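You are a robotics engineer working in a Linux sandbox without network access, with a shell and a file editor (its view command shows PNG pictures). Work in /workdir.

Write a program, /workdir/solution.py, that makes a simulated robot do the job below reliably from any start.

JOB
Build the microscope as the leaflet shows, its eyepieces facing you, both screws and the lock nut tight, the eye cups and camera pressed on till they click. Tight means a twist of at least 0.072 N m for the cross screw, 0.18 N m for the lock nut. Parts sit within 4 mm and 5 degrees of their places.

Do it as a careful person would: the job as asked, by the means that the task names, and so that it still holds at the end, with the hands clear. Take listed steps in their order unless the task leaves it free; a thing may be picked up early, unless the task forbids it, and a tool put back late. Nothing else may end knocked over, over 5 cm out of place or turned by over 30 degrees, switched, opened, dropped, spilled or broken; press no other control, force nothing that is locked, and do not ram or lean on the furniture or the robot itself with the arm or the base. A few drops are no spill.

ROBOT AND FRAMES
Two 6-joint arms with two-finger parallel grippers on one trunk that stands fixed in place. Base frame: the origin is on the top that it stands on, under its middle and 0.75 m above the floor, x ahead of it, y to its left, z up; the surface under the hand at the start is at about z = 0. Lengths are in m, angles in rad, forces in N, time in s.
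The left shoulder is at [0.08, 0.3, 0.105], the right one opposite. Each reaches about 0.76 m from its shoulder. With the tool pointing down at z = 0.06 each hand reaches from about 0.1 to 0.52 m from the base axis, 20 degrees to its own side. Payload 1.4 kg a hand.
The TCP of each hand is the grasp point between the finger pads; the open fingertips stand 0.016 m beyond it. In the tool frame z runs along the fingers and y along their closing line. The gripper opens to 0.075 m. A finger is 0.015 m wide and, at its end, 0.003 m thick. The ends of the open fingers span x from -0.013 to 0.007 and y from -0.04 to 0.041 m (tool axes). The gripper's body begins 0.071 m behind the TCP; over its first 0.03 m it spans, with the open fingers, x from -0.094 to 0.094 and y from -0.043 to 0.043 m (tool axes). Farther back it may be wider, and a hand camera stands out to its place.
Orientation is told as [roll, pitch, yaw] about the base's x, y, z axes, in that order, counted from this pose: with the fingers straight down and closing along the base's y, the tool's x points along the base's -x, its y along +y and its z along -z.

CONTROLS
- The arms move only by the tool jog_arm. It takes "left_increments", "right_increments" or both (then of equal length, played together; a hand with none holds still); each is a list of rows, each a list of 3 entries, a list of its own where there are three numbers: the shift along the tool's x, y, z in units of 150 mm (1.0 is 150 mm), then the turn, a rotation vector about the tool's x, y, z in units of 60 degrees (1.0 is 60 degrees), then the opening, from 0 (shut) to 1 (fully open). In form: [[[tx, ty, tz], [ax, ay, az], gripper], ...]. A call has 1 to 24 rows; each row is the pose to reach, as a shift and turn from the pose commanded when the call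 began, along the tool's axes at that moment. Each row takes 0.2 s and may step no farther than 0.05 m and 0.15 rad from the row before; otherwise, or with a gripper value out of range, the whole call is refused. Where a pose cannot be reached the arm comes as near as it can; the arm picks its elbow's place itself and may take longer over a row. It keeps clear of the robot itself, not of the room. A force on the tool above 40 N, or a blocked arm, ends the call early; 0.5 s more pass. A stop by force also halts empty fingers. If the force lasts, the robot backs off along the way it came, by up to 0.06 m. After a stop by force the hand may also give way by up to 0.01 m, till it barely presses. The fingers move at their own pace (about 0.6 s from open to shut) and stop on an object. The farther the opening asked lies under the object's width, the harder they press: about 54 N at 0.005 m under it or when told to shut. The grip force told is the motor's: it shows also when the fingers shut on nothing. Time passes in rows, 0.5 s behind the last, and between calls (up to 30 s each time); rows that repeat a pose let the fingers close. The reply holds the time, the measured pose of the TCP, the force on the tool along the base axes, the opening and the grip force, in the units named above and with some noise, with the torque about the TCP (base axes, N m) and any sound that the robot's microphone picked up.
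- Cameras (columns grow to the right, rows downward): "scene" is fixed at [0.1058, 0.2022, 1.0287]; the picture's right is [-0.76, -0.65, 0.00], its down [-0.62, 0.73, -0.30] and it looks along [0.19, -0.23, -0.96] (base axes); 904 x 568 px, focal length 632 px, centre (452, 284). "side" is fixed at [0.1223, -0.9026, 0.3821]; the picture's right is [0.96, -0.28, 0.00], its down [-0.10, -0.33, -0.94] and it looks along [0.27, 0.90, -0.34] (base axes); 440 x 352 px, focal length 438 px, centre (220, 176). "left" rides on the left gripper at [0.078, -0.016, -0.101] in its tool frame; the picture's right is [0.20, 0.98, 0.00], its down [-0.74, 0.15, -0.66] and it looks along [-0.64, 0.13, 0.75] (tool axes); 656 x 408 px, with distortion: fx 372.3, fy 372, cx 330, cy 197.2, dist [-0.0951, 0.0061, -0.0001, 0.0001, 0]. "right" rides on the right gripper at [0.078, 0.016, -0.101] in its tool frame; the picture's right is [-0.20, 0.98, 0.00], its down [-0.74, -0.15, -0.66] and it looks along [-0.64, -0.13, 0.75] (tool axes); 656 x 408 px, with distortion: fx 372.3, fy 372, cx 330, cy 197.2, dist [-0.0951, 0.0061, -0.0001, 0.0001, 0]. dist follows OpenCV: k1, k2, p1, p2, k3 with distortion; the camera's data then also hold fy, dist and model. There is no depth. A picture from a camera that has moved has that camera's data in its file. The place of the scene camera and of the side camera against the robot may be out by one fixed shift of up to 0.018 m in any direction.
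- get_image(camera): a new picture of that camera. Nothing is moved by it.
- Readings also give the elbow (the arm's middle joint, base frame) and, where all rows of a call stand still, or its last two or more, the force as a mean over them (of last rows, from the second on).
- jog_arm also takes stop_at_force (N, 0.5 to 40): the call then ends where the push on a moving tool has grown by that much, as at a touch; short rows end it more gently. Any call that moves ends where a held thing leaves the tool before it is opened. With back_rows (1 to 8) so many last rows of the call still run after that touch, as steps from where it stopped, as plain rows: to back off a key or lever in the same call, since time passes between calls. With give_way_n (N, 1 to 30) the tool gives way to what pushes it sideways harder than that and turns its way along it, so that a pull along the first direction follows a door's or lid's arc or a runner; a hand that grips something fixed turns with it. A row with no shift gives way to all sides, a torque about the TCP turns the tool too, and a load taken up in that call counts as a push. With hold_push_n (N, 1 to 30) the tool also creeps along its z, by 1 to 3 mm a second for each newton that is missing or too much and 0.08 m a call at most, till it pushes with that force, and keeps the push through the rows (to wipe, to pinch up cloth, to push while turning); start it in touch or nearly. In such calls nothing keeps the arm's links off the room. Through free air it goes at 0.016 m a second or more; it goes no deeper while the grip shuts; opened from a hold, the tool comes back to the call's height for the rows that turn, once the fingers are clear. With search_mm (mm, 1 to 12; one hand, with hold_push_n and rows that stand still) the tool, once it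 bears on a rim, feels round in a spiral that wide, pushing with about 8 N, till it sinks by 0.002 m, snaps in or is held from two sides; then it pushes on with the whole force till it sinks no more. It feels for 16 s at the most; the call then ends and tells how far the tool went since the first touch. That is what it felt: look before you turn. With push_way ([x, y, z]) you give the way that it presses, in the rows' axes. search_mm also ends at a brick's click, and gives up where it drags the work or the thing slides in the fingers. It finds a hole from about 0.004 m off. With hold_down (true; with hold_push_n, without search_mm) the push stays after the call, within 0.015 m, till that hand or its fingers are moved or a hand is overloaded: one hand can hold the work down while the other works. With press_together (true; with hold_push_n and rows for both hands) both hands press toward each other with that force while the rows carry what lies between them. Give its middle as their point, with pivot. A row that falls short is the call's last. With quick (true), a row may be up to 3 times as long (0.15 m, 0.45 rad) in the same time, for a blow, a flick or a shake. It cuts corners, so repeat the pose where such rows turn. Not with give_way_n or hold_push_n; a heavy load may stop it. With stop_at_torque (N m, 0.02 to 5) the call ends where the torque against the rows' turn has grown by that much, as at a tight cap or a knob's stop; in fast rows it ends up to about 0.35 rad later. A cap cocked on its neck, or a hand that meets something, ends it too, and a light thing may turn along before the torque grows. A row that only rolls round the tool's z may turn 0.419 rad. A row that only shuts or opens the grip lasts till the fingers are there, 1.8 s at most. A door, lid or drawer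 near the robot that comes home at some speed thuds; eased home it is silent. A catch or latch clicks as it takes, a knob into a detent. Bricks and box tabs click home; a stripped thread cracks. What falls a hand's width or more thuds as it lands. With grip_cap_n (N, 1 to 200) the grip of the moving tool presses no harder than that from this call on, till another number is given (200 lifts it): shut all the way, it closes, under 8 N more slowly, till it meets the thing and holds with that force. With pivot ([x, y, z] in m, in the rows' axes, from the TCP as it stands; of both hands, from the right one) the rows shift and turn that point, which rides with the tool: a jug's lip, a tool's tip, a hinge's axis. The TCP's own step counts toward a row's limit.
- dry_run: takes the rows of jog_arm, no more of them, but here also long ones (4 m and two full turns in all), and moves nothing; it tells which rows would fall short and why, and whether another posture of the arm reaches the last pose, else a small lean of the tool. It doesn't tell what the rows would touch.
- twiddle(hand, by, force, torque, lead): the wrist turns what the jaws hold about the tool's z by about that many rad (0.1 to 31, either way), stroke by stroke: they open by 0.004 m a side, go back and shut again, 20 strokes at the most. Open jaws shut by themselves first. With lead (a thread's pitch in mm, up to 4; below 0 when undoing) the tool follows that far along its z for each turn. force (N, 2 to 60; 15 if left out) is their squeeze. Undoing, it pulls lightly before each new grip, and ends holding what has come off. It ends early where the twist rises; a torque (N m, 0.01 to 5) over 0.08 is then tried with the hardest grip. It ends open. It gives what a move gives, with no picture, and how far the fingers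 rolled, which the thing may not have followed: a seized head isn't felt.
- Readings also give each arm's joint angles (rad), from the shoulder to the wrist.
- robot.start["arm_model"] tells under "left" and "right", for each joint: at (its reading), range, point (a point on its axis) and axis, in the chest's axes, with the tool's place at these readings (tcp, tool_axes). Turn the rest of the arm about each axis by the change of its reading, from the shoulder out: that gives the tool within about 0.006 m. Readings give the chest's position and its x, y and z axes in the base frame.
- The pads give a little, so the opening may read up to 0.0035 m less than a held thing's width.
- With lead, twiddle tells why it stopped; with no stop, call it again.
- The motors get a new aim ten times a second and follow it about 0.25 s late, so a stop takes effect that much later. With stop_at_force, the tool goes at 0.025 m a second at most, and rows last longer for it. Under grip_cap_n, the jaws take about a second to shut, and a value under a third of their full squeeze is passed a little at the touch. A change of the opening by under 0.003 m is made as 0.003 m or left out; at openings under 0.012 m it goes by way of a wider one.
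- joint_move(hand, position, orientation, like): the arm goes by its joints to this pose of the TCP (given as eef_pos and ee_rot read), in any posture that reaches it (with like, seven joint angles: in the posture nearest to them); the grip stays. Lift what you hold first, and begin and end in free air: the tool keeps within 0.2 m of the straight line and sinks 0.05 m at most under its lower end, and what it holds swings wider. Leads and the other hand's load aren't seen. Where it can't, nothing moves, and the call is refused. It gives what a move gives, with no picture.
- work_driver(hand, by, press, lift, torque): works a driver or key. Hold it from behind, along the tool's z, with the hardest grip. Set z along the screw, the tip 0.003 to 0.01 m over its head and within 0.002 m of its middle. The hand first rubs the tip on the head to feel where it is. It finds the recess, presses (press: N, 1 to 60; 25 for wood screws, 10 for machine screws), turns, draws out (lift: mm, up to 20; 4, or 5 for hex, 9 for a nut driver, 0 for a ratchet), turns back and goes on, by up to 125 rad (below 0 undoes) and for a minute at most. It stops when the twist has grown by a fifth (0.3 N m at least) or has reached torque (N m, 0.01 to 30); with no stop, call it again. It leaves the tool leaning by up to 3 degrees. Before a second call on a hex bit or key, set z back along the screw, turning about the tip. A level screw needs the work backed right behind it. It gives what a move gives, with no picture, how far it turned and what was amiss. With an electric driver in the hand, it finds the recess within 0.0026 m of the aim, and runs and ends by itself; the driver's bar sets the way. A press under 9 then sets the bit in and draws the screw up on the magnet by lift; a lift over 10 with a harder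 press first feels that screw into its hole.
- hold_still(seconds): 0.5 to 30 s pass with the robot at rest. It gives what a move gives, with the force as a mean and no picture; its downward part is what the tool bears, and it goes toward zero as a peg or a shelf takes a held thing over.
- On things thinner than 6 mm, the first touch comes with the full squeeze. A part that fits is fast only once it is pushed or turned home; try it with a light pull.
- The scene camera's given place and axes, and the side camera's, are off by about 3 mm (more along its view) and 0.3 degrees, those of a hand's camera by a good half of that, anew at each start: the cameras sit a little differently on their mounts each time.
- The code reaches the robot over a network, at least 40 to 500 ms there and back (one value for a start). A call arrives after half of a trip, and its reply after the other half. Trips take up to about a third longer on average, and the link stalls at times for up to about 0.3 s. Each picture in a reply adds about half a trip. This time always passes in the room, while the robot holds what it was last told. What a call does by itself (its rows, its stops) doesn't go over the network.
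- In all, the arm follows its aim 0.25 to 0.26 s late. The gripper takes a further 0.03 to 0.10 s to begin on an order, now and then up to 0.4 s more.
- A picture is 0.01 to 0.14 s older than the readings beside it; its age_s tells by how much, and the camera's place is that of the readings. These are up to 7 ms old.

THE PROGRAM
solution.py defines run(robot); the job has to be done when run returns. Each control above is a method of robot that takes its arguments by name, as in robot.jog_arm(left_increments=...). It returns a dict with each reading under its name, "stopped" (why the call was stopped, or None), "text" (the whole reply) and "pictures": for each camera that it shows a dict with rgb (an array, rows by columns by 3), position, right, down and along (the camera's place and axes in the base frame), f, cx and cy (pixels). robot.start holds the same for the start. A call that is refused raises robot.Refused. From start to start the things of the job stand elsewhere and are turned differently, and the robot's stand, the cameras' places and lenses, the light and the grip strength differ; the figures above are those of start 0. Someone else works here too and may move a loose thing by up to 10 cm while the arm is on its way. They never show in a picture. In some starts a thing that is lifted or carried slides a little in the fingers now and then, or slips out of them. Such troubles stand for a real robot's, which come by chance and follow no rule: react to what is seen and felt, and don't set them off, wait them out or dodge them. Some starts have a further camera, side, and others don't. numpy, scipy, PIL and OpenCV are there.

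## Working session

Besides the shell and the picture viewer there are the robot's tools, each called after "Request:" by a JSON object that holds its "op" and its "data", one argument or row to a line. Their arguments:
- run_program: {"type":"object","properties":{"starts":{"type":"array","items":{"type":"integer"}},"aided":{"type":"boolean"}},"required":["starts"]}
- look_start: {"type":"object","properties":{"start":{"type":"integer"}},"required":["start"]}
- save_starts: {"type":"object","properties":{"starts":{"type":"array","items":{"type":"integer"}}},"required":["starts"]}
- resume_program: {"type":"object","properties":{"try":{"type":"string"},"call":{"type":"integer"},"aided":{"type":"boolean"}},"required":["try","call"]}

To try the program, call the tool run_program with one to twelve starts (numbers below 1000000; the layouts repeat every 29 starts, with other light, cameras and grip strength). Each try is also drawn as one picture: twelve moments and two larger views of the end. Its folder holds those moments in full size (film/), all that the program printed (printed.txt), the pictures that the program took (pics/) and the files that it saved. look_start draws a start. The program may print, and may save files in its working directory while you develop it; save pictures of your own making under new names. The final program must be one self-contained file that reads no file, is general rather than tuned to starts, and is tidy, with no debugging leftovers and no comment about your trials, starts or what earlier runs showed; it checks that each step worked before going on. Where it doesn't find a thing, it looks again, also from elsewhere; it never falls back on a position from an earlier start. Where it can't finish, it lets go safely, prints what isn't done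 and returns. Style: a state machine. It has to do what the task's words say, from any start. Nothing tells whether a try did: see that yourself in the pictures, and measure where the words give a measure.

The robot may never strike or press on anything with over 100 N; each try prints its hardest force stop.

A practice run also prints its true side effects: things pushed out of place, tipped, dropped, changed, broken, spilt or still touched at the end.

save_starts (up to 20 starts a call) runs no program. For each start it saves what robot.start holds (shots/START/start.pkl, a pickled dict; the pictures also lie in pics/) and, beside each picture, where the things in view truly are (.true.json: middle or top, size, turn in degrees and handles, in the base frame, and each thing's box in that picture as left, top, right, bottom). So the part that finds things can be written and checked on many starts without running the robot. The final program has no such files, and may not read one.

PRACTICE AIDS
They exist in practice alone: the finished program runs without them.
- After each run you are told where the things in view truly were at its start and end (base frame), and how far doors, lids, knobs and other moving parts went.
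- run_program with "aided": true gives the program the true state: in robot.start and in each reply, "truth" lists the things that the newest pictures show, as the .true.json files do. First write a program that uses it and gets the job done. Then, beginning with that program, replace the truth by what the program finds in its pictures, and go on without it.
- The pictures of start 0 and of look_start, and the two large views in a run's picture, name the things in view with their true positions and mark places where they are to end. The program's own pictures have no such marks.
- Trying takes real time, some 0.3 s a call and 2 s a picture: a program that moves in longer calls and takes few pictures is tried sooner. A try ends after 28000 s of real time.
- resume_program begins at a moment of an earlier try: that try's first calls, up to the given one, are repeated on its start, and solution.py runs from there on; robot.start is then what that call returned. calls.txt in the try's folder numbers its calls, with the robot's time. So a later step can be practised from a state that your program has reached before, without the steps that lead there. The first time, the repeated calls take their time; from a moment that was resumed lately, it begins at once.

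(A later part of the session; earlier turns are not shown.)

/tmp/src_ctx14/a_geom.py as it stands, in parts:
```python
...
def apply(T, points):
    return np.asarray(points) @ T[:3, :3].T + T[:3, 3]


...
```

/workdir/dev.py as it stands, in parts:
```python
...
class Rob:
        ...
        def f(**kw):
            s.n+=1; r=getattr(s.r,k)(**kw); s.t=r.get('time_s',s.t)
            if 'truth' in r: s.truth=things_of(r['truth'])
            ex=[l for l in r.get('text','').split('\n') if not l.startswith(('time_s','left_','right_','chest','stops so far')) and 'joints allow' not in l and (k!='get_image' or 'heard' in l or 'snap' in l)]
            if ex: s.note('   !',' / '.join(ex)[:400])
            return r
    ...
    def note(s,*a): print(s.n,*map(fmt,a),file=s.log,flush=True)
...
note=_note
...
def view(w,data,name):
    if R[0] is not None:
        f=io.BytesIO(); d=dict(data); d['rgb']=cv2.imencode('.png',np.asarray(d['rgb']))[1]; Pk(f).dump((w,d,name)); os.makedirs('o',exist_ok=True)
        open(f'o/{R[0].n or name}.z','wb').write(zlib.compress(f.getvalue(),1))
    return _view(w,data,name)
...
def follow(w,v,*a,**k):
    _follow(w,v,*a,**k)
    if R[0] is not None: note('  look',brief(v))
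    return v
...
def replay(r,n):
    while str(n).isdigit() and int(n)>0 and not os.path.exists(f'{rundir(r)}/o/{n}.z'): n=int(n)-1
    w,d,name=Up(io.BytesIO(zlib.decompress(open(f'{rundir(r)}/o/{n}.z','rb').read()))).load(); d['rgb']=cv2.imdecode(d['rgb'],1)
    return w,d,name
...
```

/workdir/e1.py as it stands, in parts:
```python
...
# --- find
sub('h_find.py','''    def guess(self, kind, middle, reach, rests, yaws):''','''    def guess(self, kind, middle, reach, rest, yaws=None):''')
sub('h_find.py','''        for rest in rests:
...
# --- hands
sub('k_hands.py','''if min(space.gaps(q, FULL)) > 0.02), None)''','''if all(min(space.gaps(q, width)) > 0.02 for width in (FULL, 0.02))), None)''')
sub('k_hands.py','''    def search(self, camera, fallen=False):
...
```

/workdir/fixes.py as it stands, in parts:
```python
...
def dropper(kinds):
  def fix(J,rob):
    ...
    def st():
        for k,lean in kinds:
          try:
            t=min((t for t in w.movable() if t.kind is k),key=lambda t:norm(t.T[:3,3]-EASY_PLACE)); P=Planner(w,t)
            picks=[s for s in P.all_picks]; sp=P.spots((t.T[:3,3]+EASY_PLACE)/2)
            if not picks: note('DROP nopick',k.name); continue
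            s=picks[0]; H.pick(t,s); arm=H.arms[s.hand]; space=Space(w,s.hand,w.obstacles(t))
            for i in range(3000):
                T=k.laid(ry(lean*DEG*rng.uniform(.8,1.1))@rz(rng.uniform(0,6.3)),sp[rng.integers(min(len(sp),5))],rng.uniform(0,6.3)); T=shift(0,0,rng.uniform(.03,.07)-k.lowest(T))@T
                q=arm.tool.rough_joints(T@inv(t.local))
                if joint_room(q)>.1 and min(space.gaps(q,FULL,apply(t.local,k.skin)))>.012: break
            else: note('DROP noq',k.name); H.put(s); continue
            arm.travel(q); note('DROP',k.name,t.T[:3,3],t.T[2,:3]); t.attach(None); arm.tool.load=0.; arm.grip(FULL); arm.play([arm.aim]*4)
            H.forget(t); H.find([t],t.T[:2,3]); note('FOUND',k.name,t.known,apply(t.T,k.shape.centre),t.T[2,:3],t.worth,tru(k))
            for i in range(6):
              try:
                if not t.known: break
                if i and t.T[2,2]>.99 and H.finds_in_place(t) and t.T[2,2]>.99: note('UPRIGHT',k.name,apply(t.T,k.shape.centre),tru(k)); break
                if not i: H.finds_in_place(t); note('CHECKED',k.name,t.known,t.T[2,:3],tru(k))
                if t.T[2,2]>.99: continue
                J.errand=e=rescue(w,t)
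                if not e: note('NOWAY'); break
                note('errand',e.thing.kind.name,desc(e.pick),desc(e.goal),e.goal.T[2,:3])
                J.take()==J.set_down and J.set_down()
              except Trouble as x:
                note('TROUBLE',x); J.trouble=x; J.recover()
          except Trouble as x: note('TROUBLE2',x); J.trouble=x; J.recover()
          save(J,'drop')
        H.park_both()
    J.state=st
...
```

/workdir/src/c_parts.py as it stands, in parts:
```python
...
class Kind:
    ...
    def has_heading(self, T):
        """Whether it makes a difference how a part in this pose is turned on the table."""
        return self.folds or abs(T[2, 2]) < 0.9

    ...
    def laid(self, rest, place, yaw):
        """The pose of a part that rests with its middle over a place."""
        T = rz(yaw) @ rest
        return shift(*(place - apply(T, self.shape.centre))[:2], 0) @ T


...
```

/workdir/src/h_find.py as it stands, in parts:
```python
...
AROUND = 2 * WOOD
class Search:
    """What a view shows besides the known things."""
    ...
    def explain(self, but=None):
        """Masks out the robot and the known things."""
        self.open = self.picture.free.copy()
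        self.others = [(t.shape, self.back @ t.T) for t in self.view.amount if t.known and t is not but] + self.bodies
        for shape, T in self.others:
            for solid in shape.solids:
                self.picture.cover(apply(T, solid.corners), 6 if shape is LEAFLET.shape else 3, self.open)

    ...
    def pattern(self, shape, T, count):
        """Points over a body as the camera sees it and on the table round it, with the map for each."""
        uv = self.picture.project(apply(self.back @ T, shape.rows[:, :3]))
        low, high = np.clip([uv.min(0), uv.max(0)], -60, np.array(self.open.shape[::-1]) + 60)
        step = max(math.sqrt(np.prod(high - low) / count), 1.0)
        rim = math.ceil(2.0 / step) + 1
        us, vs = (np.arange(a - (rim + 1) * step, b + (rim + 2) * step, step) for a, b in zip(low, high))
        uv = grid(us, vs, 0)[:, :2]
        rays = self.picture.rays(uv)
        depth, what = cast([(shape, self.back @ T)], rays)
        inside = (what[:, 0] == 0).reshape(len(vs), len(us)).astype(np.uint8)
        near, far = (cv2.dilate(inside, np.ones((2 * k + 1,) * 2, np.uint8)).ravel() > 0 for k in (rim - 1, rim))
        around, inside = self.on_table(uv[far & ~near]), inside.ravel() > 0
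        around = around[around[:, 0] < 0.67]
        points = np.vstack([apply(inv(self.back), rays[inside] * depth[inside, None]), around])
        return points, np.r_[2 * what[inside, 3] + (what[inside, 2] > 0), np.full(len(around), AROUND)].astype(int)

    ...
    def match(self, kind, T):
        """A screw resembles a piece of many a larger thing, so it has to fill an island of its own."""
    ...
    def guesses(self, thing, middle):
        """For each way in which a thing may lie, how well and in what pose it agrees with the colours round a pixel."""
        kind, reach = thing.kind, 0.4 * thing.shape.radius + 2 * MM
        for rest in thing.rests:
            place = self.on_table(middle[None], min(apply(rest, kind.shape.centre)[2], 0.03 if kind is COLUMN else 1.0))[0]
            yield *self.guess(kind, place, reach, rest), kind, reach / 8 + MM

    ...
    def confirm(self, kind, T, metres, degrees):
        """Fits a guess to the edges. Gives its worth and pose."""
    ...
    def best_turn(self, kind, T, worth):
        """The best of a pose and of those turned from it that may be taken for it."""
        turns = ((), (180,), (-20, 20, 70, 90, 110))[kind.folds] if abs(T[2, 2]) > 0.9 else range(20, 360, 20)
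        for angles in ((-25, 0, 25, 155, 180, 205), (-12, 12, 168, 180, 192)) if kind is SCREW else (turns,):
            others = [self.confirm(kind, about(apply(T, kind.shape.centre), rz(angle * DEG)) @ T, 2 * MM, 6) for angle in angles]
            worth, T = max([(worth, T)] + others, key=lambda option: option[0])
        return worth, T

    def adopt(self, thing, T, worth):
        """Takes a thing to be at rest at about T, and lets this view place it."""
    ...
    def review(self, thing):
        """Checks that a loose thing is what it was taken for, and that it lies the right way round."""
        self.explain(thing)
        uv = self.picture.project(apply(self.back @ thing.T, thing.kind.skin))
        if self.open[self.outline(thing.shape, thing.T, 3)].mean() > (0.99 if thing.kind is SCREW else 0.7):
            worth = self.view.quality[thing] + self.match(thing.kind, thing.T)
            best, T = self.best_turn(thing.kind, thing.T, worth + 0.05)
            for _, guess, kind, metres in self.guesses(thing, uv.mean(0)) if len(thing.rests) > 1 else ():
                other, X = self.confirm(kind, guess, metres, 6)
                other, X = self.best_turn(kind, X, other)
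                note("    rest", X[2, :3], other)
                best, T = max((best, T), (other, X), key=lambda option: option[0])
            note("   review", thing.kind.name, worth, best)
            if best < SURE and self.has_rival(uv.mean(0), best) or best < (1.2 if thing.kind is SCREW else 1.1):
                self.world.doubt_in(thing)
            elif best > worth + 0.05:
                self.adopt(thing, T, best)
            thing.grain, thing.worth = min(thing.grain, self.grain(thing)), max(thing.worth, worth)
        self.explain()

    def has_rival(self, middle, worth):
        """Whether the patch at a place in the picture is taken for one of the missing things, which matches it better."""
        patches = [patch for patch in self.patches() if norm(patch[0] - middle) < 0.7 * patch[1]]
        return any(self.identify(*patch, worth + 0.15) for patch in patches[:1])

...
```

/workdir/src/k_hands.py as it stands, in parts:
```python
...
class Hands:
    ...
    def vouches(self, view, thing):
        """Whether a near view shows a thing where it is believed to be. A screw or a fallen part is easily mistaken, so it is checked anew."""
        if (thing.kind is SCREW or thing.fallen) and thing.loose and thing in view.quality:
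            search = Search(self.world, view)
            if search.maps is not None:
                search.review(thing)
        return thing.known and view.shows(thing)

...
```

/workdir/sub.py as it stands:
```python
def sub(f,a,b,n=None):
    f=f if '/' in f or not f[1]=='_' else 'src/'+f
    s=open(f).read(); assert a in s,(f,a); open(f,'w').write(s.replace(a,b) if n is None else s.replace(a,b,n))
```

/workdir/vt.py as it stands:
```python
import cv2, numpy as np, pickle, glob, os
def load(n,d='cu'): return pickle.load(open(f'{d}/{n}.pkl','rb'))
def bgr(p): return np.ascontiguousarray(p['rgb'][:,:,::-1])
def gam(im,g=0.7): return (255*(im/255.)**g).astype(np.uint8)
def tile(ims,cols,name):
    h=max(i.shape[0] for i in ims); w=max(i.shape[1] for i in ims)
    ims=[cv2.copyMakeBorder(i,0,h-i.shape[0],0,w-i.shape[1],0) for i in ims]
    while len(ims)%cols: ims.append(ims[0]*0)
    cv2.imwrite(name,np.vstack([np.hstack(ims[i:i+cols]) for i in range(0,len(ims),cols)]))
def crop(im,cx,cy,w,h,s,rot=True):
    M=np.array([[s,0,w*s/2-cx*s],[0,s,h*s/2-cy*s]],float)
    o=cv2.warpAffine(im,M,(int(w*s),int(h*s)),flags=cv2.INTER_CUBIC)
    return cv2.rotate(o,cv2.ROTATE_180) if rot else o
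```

```bash
cd /workdir && python3 ov.py 70_6 81 84 87 -s 0.62 && cp v/a.png v/b.png && python3 ov.py 70_9 56 61 84 -s 0.62 && python3 -c "
import cv2,numpy as np
a=cv2.imread('v/b.png');b=cv2.imread('v/a.png');print(a.shape,b.shape)
w=max(a.shape[1],b.shape[1]);f=lambda x:np.pad(x,((0,0),(0,w-x.shape[1]),(0,0)))
cv2.imwrite('v/c.png',np.vstack([f(a),f(b)]))"; awk '$1>=98 && $1<=102' runs/070_start11/log.txt | cut -c1-150
```

```text
81 base:176/0.94 lamp:223/0.75 arm:156/0.92 head:155/0.86 barre:152/0.92 colum:93/0.95 camer:59/0.93 space:57/0.87 block:56/0.87 disc:49/0.98 cup:45/0.92 cup:45/0.94 tube:35/0.89 eyepi:30/0.66 eyepi:26/0.93 clip:25/0.96 clip:25/0.91 nut:17/0.95 screw:11/0.87 screw:10/0.66
84 lamp:168/0.87 space:151/0.57 colum:120/0.71
87 lamp:273/0.87 colum:104/0.87 space:106/0.66
56 lamp:418/0.76 space:151/0.63
61 base:99/0.77 space:148/0.58 lamp:65/0.46
84 base:150/0.80 barre:187/0.78 cup:157/0.74 space:112/0.44 clip:68/0.91 camer:11/0.19 disc:9/0.03
(704, 1120, 3) (253, 1221, 3)
100 grip eye cup 0.0324 [0.2 0.4 0.3|-0.4 -0.1 -0.3]
101 TROUBLE the eye cup is not in its place
```

View /workdir/v/c.png

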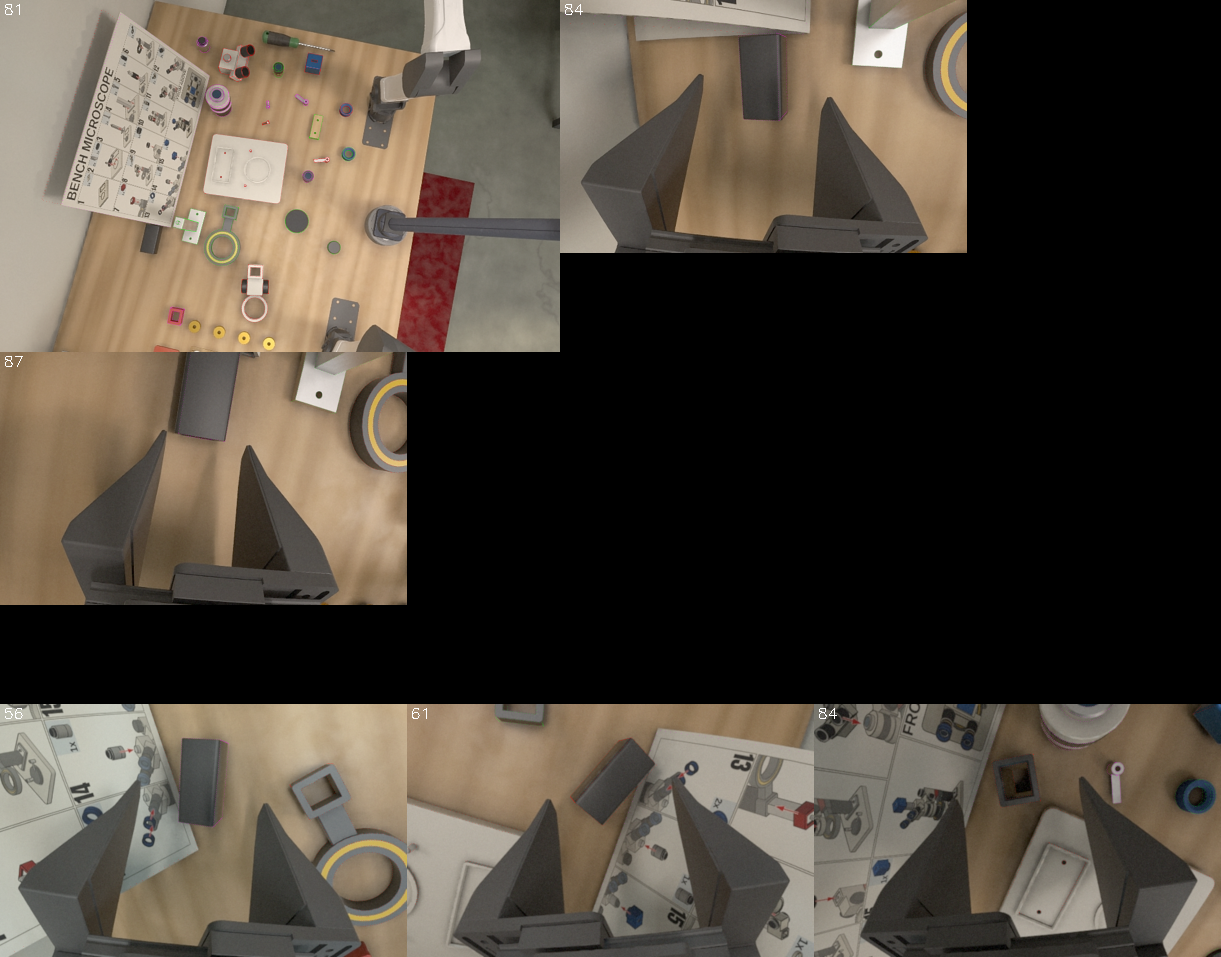

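```bash
cd /workdir && python3 - <<'E'
from sub import sub
sub('h_find.py','''            for _, guess, kind, metres in self.guesses(thing, uv.mean(0)) if len(thing.rests) > 1 else ():
                other, X = self.confirm(kind, guess, metres, 6)
                other, X = self.best_turn(kind, X, other)
                note("    rest", X[2, :3], other)
                best, T = max((best, T), (other, X), key=lambda option: option[0])
''','')
sub('h_find.py','''    def has_rival(self''','''    def best_rest(self, kind, T, worth):
        """The best of a pose and of the other ways in which a fallen part may lie there."""
        middle, axis = apply(T, kind.shape.centre), T[:3, 2] if abs(T[2, 2]) < 0.9 else T[:3, 0]
        for rest in kind.rests:
            yaws = range(0, 360, 90) if kind.has_heading(rest) else (0,)
            for X in (kind.laid(rest, middle, math.atan2(axis[1], axis[0]) + yaw * DEG) for yaw in yaws):
                other, X = self.confirm(kind, X, 3 * MM, 6)
                other > 1 and note("    rest", X[2, :3], other)
                worth, T = max((worth, T), (other, X), key=lambda option: option[0])
        return worth, T

    def review_rest(self, thing):
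        """Checks which way up a fallen part lies."""
        self.explain(thing)
        worth = self.view.quality[thing] + self.match(thing.kind, thing.T) + 0.05
        best, T = self.best_rest(thing.kind, thing.T, worth)
        note("   rests", thing.kind.name, worth, best, thing.T[2, :3], T[2, :3])
        if best > worth:
            self.adopt(thing, T, best)

    def has_rival(self''')
sub('h_find.py','''        return points, np.r_[2 * what[inside, 3] + (what[inside, 2] > 0), np.full(len(around), AROUND)].astype(int)''',
'''        shaded = (what[inside, 2] > 0) & ((what[inside, 3] != BLACK) | (abs(T[2, 2]) > 0.9))
        return points, np.r_[2 * what[inside, 3] + shaded, np.full(len(around), AROUND)].astype(int)''')
sub('k_hands.py','''        if (thing.kind is SCREW or thing.fallen) and thing.loose and thing in view.quality:
            search = Search(self.world, view)
            if search.maps is not None:
                search.review(thing)''','''        if (thing.kind is SCREW or len(thing.rests) > 1) and thing.loose and thing in view.quality:
            search = Search(self.world, view)
            if search.maps is not None:
                (search.review if thing.kind is SCREW else search.review_rest)(thing)''')
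E
cat > t89.py <<'E'
from dev import *
for r,ns in (('70_6',(84,87)),('70_9',(56,61,84)),('70_11',(90,92,132,155,178)),('70_4',(70,89))):
  for n in ns:
    w,d,name=replay(r,n); v=w.follow(w.view(d,name)); t=next(t for t in w.things if t.fallen and t.known)
    print(r,n,'q %.2f'%v.quality.get(t,0)); t0=time.time(); Search(w,v).review_rest(t); print('   %.1fs'%(time.time()-t0))
E
python3 t89.py 2>&1 | cut -c1-130
```

```text
70_6 84 q 0.57
    rest [1 0.000599 -3.9e-05] 1.491
    rest [1 -0.000605 -9.09e-06] 1.492
    rest [0.000171 1 4.18e-06] 1.41
    rest [-0.000262 1 1.61e-06] 1.418
   rests long spacer 1.537 1.537 [1 -3.85e-05 -1.92e-05] [1 -3.85e-05 -1.92e-05]
   1.2s
70_6 87 q 0.66
    rest [1 -0.000206 -0.000176] 1.335
    rest [1 0.000204 0.000185] 1.335
    rest [-0.000468 1 -0.000122] 1.41
    rest [0.000468 1 0.000107] 1.411
   rests long spacer 1.395 1.411 [-1 3.71e-05 2.01e-05] [0.000468 1 0.000107]
   1.0s
70_9 56 q 0.63
    rest [1 -0.000512 0.000286] 1.531
    rest [1 0.00051 -0.000326] 1.531
    rest [-2.98e-05 1 5.39e-05] 1.317
    rest [2.26e-05 1 -7.02e-05] 1.317
   rests long spacer 1.573 1.573 [1 -2.32e-05 -3.29e-05] [1 -2.32e-05 -3.29e-05]
   1.1s
70_9 61 q 0.58
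    rest [1 0.000175 -0.000502] 1.429
    rest [1 0.0002 0.000254] 1.413
    rest [-1.59e-05 1 4.77e-05] 1.221
    rest [1.68e-05 1 -4.28e-05] 1.221
   rests long spacer 1.475 1.475 [-1 4.02e-05 -3.99e-05] [-1 4.02e-05 -3.99e-05]
   1.0s
70_9 84 q 0.44
   rests long spacer 0.8666 0.8666 [1.77e-05 1.65e-05 1] [1.77e-05 1.65e-05 1]
   0.7s
  nudged camera 0.2593 0.5925 [0.6 -2.4 -0.0|-0.0 -0.0 4.9]
70_11 90 q 0.89
    rest [-2.74e-06 5.47e-06 1] 1.3
    rest [2.34e-06 2.34e-05 -1] 1.552
   rests eye cup 1.6 1.6 [-4.67e-06 -1.92e-05 -1] [-4.67e-06 -1.92e-05 -1]
   0.4s
70_11 92 q 0.88
    rest [-9.63e-06 -3.05e-05 1] 1.208
    rest [-5.97e-06 4.57e-05 -1] 1.571
   rests eye cup 1.606 1.606 [-3.09e-05 -2.48e-05 -1] [-3.09e-05 -2.48e-05 -1]
   0.4s
  nudged long spacer 0.4543 0.7961 [-0.3 -0.9 -0.0|0.0 0.0 1.4]
70_11 132 q 0.82
    rest [1 1.47e-06 -0.000238] 1.815
    rest [1 4.8e-06 0.000181] 1.778
   rests eye cup 1.813 1.815 [-0.966 -0.259 -1.81e-05] [1 1.47e-06 -0.000238]
   0.2s
70_11 155 q 0.68
    rest [-8.62e-05 0.00021 1] 1.359
    rest [9.56e-05 0.000191 -1] 1.602
   rests eye cup 1.389 1.602 [1.57e-05 4.19e-06 1] [9.56e-05 0.000191 -1]
   0.3s
70_11 178 q 0.84
    rest [1 7.5e-06 -0.000207] 1.82
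    rest [1 -5.8e-06 0.000158] 1.78
   rests eye cup 1.84 1.84 [-1 -3.69e-07 -1.18e-05] [-1 -3.69e-07 -1.18e-05]
   0.2s
70_4 70 q 0.83
    rest [1 2.16e-05 -0.000217] 1.473
    rest [1 -2.03e-05 0.000207] 1.473
   rests eye cup 1.517 1.517 [1 3.16e-07 -1.65e-05] [1 3.16e-07 -1.65e-05]
   0.3s
70_4 89 q 0.73
    rest [0.000181 0.000147 1] 1.403
    rest [-0.000167 0.000146 -1] 1.208
   rests eye cup 1.458 1.458 [3.25e-06 -7.43e-06 1] [3.25e-06 -7.43e-06 1]
   0.4s
```

```bash
cd /workdir && python3 - <<'E'
from sub import sub
sub('h_find.py','''self.match(thing.kind, thing.T) + 0.05
        best, T = self.best_rest''','''self.match(thing.kind, thing.T) + 0.1
        best, T = self.best_rest''')
E
sed -i "/save(J,'drop')/d; s/^dropA=.*/dropA=dropper([(EYEPIECE,80),(NUT,100),(TUBE,80),(CAMERA,90),(SHORT,90),(CUP,60)])/; s/^dropB=.*/dropB=dropper([(BARREL,70),(COLUMN,50),(HEAD,70),(FOCUS,60),(LONG,70),(NUT,120)])/" fixes.py; sed -i "s/^        H.park_both()\$/        H.park_both(); J.state=None/" fixes.py; tail -8 fixes.py | cut -c1-120
```

```text
              except Trouble as x:
                note('TROUBLE',x); J.trouble=x; J.recover()
          except Trouble as x: note('TROUBLE2',x); J.trouble=x; J.recover()
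        H.park_both(); J.state=None
    J.state=st
  return fix
dropA=dropper([(EYEPIECE,80),(NUT,100),(TUBE,80),(CAMERA,90),(SHORT,90),(CUP,60)])
dropB=dropper([(BARREL,70),(COLUMN,50),(HEAD,70),(FOCUS,60),(LONG,70),(NUT,120)])
```

Request:
{"op": "run_program", "data": {
  "starts": [1,4,6,9,11,27],
  "aided": true
}}

```text
start 1: the program ran to its end; ended at 1136 s after 524 calls; force stops 0; side effects: none; picture: runs/071_start1/film.png
truly, at the start (base frame, m): microscope base middle [0.361, -0.376, 0.015], turned -92.0 degrees; stage disc middle [0.166, -0.244, 0.004], turned 85.0 degrees; stage clip middle [0.087, -0.442, 0.009], turned -126.0 degrees; stage clip middle [0.15, -0.45, 0.009], turned 165.0 degrees; upright column middle [0.607, -0.025, 0.089], turned -122.0 degrees; long spacer middle [0.137, -0.125, 0.035], turned 121.0 degrees; ring lamp middle [0.422, -0.201, 0.01], turned 177.0 degrees; short spacer middle [0.478, -0.041, 0.01], turned 79.0 degrees; focus arm middle [0.253, -0.194, 0.025], turned -179.0 degrees; zoom barrel middle [0.471, -0.511, 0.051], turned 90.0 degrees; binocular head middle [0.546, -0.698, 0.031], turned 175.0 degrees; eyepiece middle [0.214, -0.631, 0.022], turned -93.0 degrees; eyepiece middle [0.41, -0.546, 0.022], turned -99.0 degrees; camera tube middle [0.3, -0.55, 0.021], turned 162.0 degrees; cross screw middle [0.517, -0.628, 0.004], turned 10.0 degrees; cross screw middle [0.31, -0.627, 0.004], turned 24.0 degrees
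truly, at the end (base frame, m): microscope base middle [0.361, -0.376, 0.015], turned -92.0 degrees; stage disc middle [0.166, -0.244, 0.004], turned 85.0 degrees; stage clip middle [0.087, -0.442, 0.009], turned -126.0 degrees; stage clip middle [0.15, -0.45, 0.009], turned 165.0 degrees; upright column middle [0.607, -0.025, 0.089], turned -122.0 degrees; long spacer middle [0.137, -0.125, 0.035], turned 121.0 degrees; ring lamp middle [0.422, -0.201, 0.01], turned 177.0 degrees; short spacer middle [0.418, 0.002, 0.01], turned 98.0 degrees; focus arm middle [0.253, -0.194, 0.025], turned -179.0 degrees; zoom barrel middle [0.411, -0.686, 0.051], turned 78.0 degrees; binocular head middle [0.546, -0.698, 0.031], turned 175.0 degrees; eyepiece middle [0.214, -0.631, 0.022], turned -93.0 degrees; eyepiece middle [0.34, -0.187, 0.022], turned 127.0 degrees; camera tube middle [0.116, -0.353, 0.015], turned -26.0 degrees; cross screw middle [0.517, -0.628, 0.004], turned 10.0 degrees; cross screw middle [0.31, -0.627, 0.004], turned 24.0 degrees

start 4: the program ran to its end; ended at 385 s after 198 calls; force stops 0; side effects: none; picture: runs/071_start4/film.png
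truly, at the start (base frame, m): microscope base middle [0.365, -0.095, 0.015], turned -91.0 degrees; stage disc middle [0.155, 0.11, 0.004], turned 94.0 degrees; stage clip middle [0.193, 0.0, 0.009], turned -21.0 degrees; stage clip middle [0.145, -0.111, 0.009], turned 16.0 degrees; upright column middle [0.489, 0.126, 0.089], turned 88.0 degrees; long spacer middle [0.64, 0.157, 0.035], turned 70.0 degrees; ring lamp middle [0.372, 0.089, 0.01], turned 176.0 degrees; short spacer middle [0.36, 0.221, 0.01], turned 125.0 degrees; focus arm middle [0.264, 0.225, 0.025], turned 178.0 degrees; zoom barrel middle [0.422, -0.247, 0.051], turned -51.0 degrees; binocular head middle [0.517, -0.391, 0.031], turned -51.0 degrees; eyepiece middle [0.218, -0.065, 0.022], turned 22.0 degrees; eyepiece middle [0.153, -0.228, 0.022], turned 8.0 degrees; camera tube middle [0.362, -0.33, 0.021], turned 101.0 degrees; cross screw middle [0.242, 0.019, 0.004], turned 48.0 degrees; cross screw middle [0.311, -0.277, 0.004], turned 161.0 degrees
truly, at the end (base frame, m): microscope base middle [0.365, -0.095, 0.015], turned -91.0 degrees; stage disc middle [0.155, 0.11, 0.004], turned 94.0 degrees; stage clip middle [0.193, 0.0, 0.009], turned -21.0 degrees; stage clip middle [0.145, -0.111, 0.009], turned 16.0 degrees; upright column middle [0.489, 0.126, 0.089], turned 88.0 degrees; long spacer middle [0.64, 0.157, 0.035], turned 70.0 degrees; ring lamp middle [0.372, 0.089, 0.01], turned 176.0 degrees; short spacer middle [0.251, 0.05, 0.01], turned -82.0 degrees; focus arm middle [0.264, 0.225, 0.025], turned 178.0 degrees; zoom barrel middle [0.422, -0.247, 0.051], turned -51.0 degrees; binocular head middle [0.593, -0.399, 0.031], turned -58.0 degrees; eyepiece middle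 [0.218, -0.065, 0.022], turned 22.0 degrees; eyepiece middle [0.064, -0.119, 0.022], turned -44.0 degrees; camera tube middle [0.324, -0.242, 0.021], turned 79.0 degrees; cross screw middle [0.244, 0.015, 0.003], turned -38.0 degrees; cross screw middle [0.311, -0.277, 0.004], turned 161.0 degrees

start 6: the program ran to its end; ended at 851 s after 372 calls; force stops 0; side effects: none; picture: runs/071_start6/film.png
truly, at the start (base frame, m): microscope base middle [0.379, -0.07, 0.015], turned -86.0 degrees; stage disc middle [0.221, 0.035, 0.004], turned -7.0 degrees; stage clip middle [0.19, -0.134, 0.009], turned 15.0 degrees; stage clip middle [0.275, -0.287, 0.009], turned -27.0 degrees; upright column middle [0.476, 0.104, 0.089], turned -91.0 degrees; long spacer middle [0.605, 0.171, 0.035], turned 175.0 degrees; ring lamp middle [0.392, 0.11, 0.01], turned 180.0 degrees; short spacer middle [0.464, 0.326, 0.01], turned 93.0 degrees; focus arm middle [0.286, 0.23, 0.025], turned -170.0 degrees; zoom barrel middle [0.48, -0.221, 0.051], turned -94.0 degrees; binocular head middle [0.466, -0.345, 0.031], turned -90.0 degrees; eyepiece middle [0.353, -0.348, 0.022], turned -5.0 degrees; eyepiece middle [0.218, -0.079, 0.022], turned 99.0 degrees; camera tube middle [0.57, -0.381, 0.021], turned 155.0 degrees; cross screw middle [0.357, -0.203, 0.004], turned 30.0 degrees; cross screw middle [0.362, -0.255, 0.004], turned -76.0 degrees
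truly, at the end (base frame, m):

start 9: the program ran to its end; ended at 608 s after 280 calls; force stops 0; side effects: none; picture: runs/071_start9/film.png
truly, at the start (base frame, m): microscope base middle [0.314, -0.09, 0.015], turned -92.0 degrees; stage disc middle [0.121, -0.059, 0.004], turned 124.0 degrees; stage clip middle [0.011, -0.2, 0.009], turned -94.0 degrees; stage clip middle [0.354, -0.218, 0.009], turned 117.0 degrees; upright column middle [0.544, 0.269, 0.089], turned 177.0 degrees; long spacer middle [0.475, 0.174, 0.035], turned 71.0 degrees; ring lamp middle [0.349, 0.152, 0.01], turned -166.0 degrees; short spacer middle [0.359, 0.277, 0.01], turned 104.0 degrees; focus arm middle [0.209, 0.214, 0.025], turned -163.0 degrees; zoom barrel middle [0.418, -0.255, 0.051], turned -95.0 degrees; binocular head middle [0.545, -0.384, 0.031], turned 171.0 degrees; eyepiece middle [0.157, -0.368, 0.022], turned 18.0 degrees; eyepiece middle [0.384, -0.322, 0.022], turned -122.0 degrees; camera tube middle [0.154, -0.155, 0.021], turned -28.0 degrees; cross screw middle [0.209, -0.349, 0.004], turned -177.0 degrees; cross screw middle [0.042, -0.104, 0.004], turned -72.0 degrees
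truly, at the end (base frame, m): microscope base middle [0.314, -0.09, 0.015], turned -92.0 degrees; stage disc middle [0.121, -0.059, 0.004], turned 124.0 degrees; stage clip middle [0.011, -0.2, 0.009], turned -94.0 degrees; stage clip middle [0.354, -0.218, 0.009], turned 117.0 degrees; upright column middle [0.377, -0.324, 0.089], turned 30.0 degrees; long spacer middle [0.286, 0.056, 0.035], turned -29.0 degrees; ring lamp middle [0.348, 0.159, 0.01], turned -163.0 degrees; short spacer middle [0.359, 0.277, 0.01], turned 104.0 degrees; focus arm middle [0.53, -0.341, 0.025], turned 75.0 degrees; zoom barrel middle [0.167, 0.031, 0.051], turned 20.0 degrees; binocular head middle [0.523, 0.318, 0.031], turned 146.0 degrees; eyepiece middle [0.157, -0.368, 0.022], turned 18.0 degrees; eyepiece middle [0.392, -0.241, 0.022], turned 4.0 degrees; camera tube middle [0.154, -0.155, 0.021], turned -28.0 degrees; cross screw middle [0.209, -0.349, 0.004], turned -177.0 degrees; cross screw middle [0.042, -0.104, 0.004], turned -72.0 degrees

start 11: the program ran to its end; ended at 916 s after 480 calls; force stops 0; side effects: none; picture: runs/071_start11/film.png
truly, at the start (base frame, m): microscope base middle [0.366, -0.37, 0.015], turned -91.0 degrees; stage disc middle [0.192, -0.194, 0.004], turned 3.0 degrees; stage clip middle [0.415, -0.616, 0.009], turned -93.0 degrees; stage clip middle [0.274, -0.487, 0.009], turned -107.0 degrees; upright column middle [0.588, -0.064, 0.089], turned 53.0 degrees; long spacer middle [0.391, -0.068, 0.035], turned 8.0 degrees; ring lamp middle [0.438, -0.186, 0.01], turned -173.0 degrees; short spacer middle [0.493, -0.031, 0.01], turned -118.0 degrees; focus arm middle [0.29, -0.101, 0.025], turned -175.0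 degrees; zoom barrel middle [0.392, -0.536, 0.051], turned 16.0 degrees; binocular head middle [0.55, -0.69, 0.031], turned -36.0 degrees; eyepiece middle [0.156, -0.639, 0.022], turned 72.0 degrees; eyepiece middle [0.372, -0.611, 0.022], turned -16.0 degrees; camera tube middle [0.298, -0.672, 0.021], turned 78.0 degrees; cross screw middle [0.295, -0.566, 0.004], turned 152.0 degrees; cross screw middle [0.496, -0.541, 0.004], turned -27.0 degrees
truly, at the end (base frame, m): microscope base middle [0.366, -0.37, 0.015], turned -91.0 degrees; stage disc middle [0.186, -0.201, 0.004], turned 3.0 degrees; stage clip middle [0.415, -0.616, 0.009], turned -93.0 degrees; stage clip middle [0.274, -0.487, 0.009], turned -107.0 degrees; upright column middle [0.588, -0.064, 0.089], turned 53.0 degrees; long spacer middle [0.39, -0.068, 0.035], turned 8.0 degrees; ring lamp middle [0.438, -0.186, 0.01], turned -173.0 degrees; short spacer middle [0.188, 0.083, 0.01], turned 150.0 degrees; focus arm middle [0.29, -0.101, 0.025], turned -175.0 degrees; zoom barrel middle [0.29, -0.654, 0.051], turned -15.0 degrees; binocular head middle [0.55, -0.69, 0.031], turned -36.0 degrees; eyepiece middle [0.156, -0.639, 0.022], turned 72.0 degrees; eyepiece middle [0.187, -0.462, 0.022], turned 50.0 degrees; camera tube middle [0.282, -0.24, 0.021], turned 154.0 degrees; cross screw middle [0.295, -0.566, 0.004], turned 152.0 degrees; cross screw middle [0.496, -0.541, 0.004], turned -27.0 degrees

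start 27: the program ran to its end; ended at 692 s after 330 calls; force stops 0; side effects: mi arm is still touched; picture: runs/071_start27/film.png
truly, at the start (base frame, m): microscope base middle [0.378, -0.268, 0.015], turned -92.0 degrees; stage disc middle [0.174, 0.021, 0.004], turned 128.0 degrees; stage clip middle [0.279, -0.158, 0.009], turned 178.0 degrees; stage clip middle [0.11, -0.449, 0.009], turned -147.0 degrees; upright column middle [0.485, -0.122, 0.089], turned -101.0 degrees; long spacer middle [0.164, -0.184, 0.035], turned 43.0 degrees; ring lamp middle [0.388, -0.041, 0.01], turned -179.0 degrees; short spacer middle [0.654, -0.006, 0.01], turned 88.0 degrees; focus arm middle [0.278, -0.014, 0.025], turned -170.0 degrees; zoom barrel middle [0.468, -0.489, 0.051], turned 94.0 degrees; binocular head middle [0.57, -0.612, 0.031], turned 63.0 degrees; eyepiece middle [0.247, -0.479, 0.022], turned 112.0 degrees; eyepiece middle [0.344, -0.538, 0.022], turned 129.0 degrees; camera tube middle [0.304, -0.418, 0.021], turned -114.0 degrees; cross screw middle [0.241, -0.327, 0.004], turned -168.0 degrees; cross screw middle [0.28, -0.548, 0.004], turned 113.0 degrees
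truly, at the end (base frame, m): microscope base middle [0.378, -0.268, 0.015], turned -92.0 degrees; stage disc middle [0.174, 0.021, 0.004], turned 128.0 degrees; stage clip middle [0.279, -0.158, 0.009], turned 178.0 degrees; stage clip middle [0.11, -0.449, 0.009], turned -147.0 degrees; upright column middle [0.469, -0.13, 0.089], turned -90.0 degrees; long spacer middle [0.24, -0.078, 0.035], turned -150.0 degrees; ring lamp middle [0.388, -0.041, 0.01], turned -179.0 degrees; short spacer middle [0.654, -0.006, 0.01], turned 88.0 degrees; focus arm middle [0.071, -0.084, 0.048], turned 47.0 degrees; zoom barrel middle [0.452, -0.517, 0.051], turned -14.0 degrees; binocular head middle [0.22, -0.607, 0.031], turned 90.0 degrees; eyepiece middle [0.247, -0.479, 0.022], turned 112.0 degrees; eyepiece middle [0.344, -0.538, 0.022], turned 129.0 degrees; camera tube middle [0.304, -0.418, 0.021], turned -114.0 degrees; cross screw middle [0.241, -0.327, 0.004], turned -168.0 degrees; cross screw middle [0.28, -0.548, 0.004], turned 113.0 degrees
```

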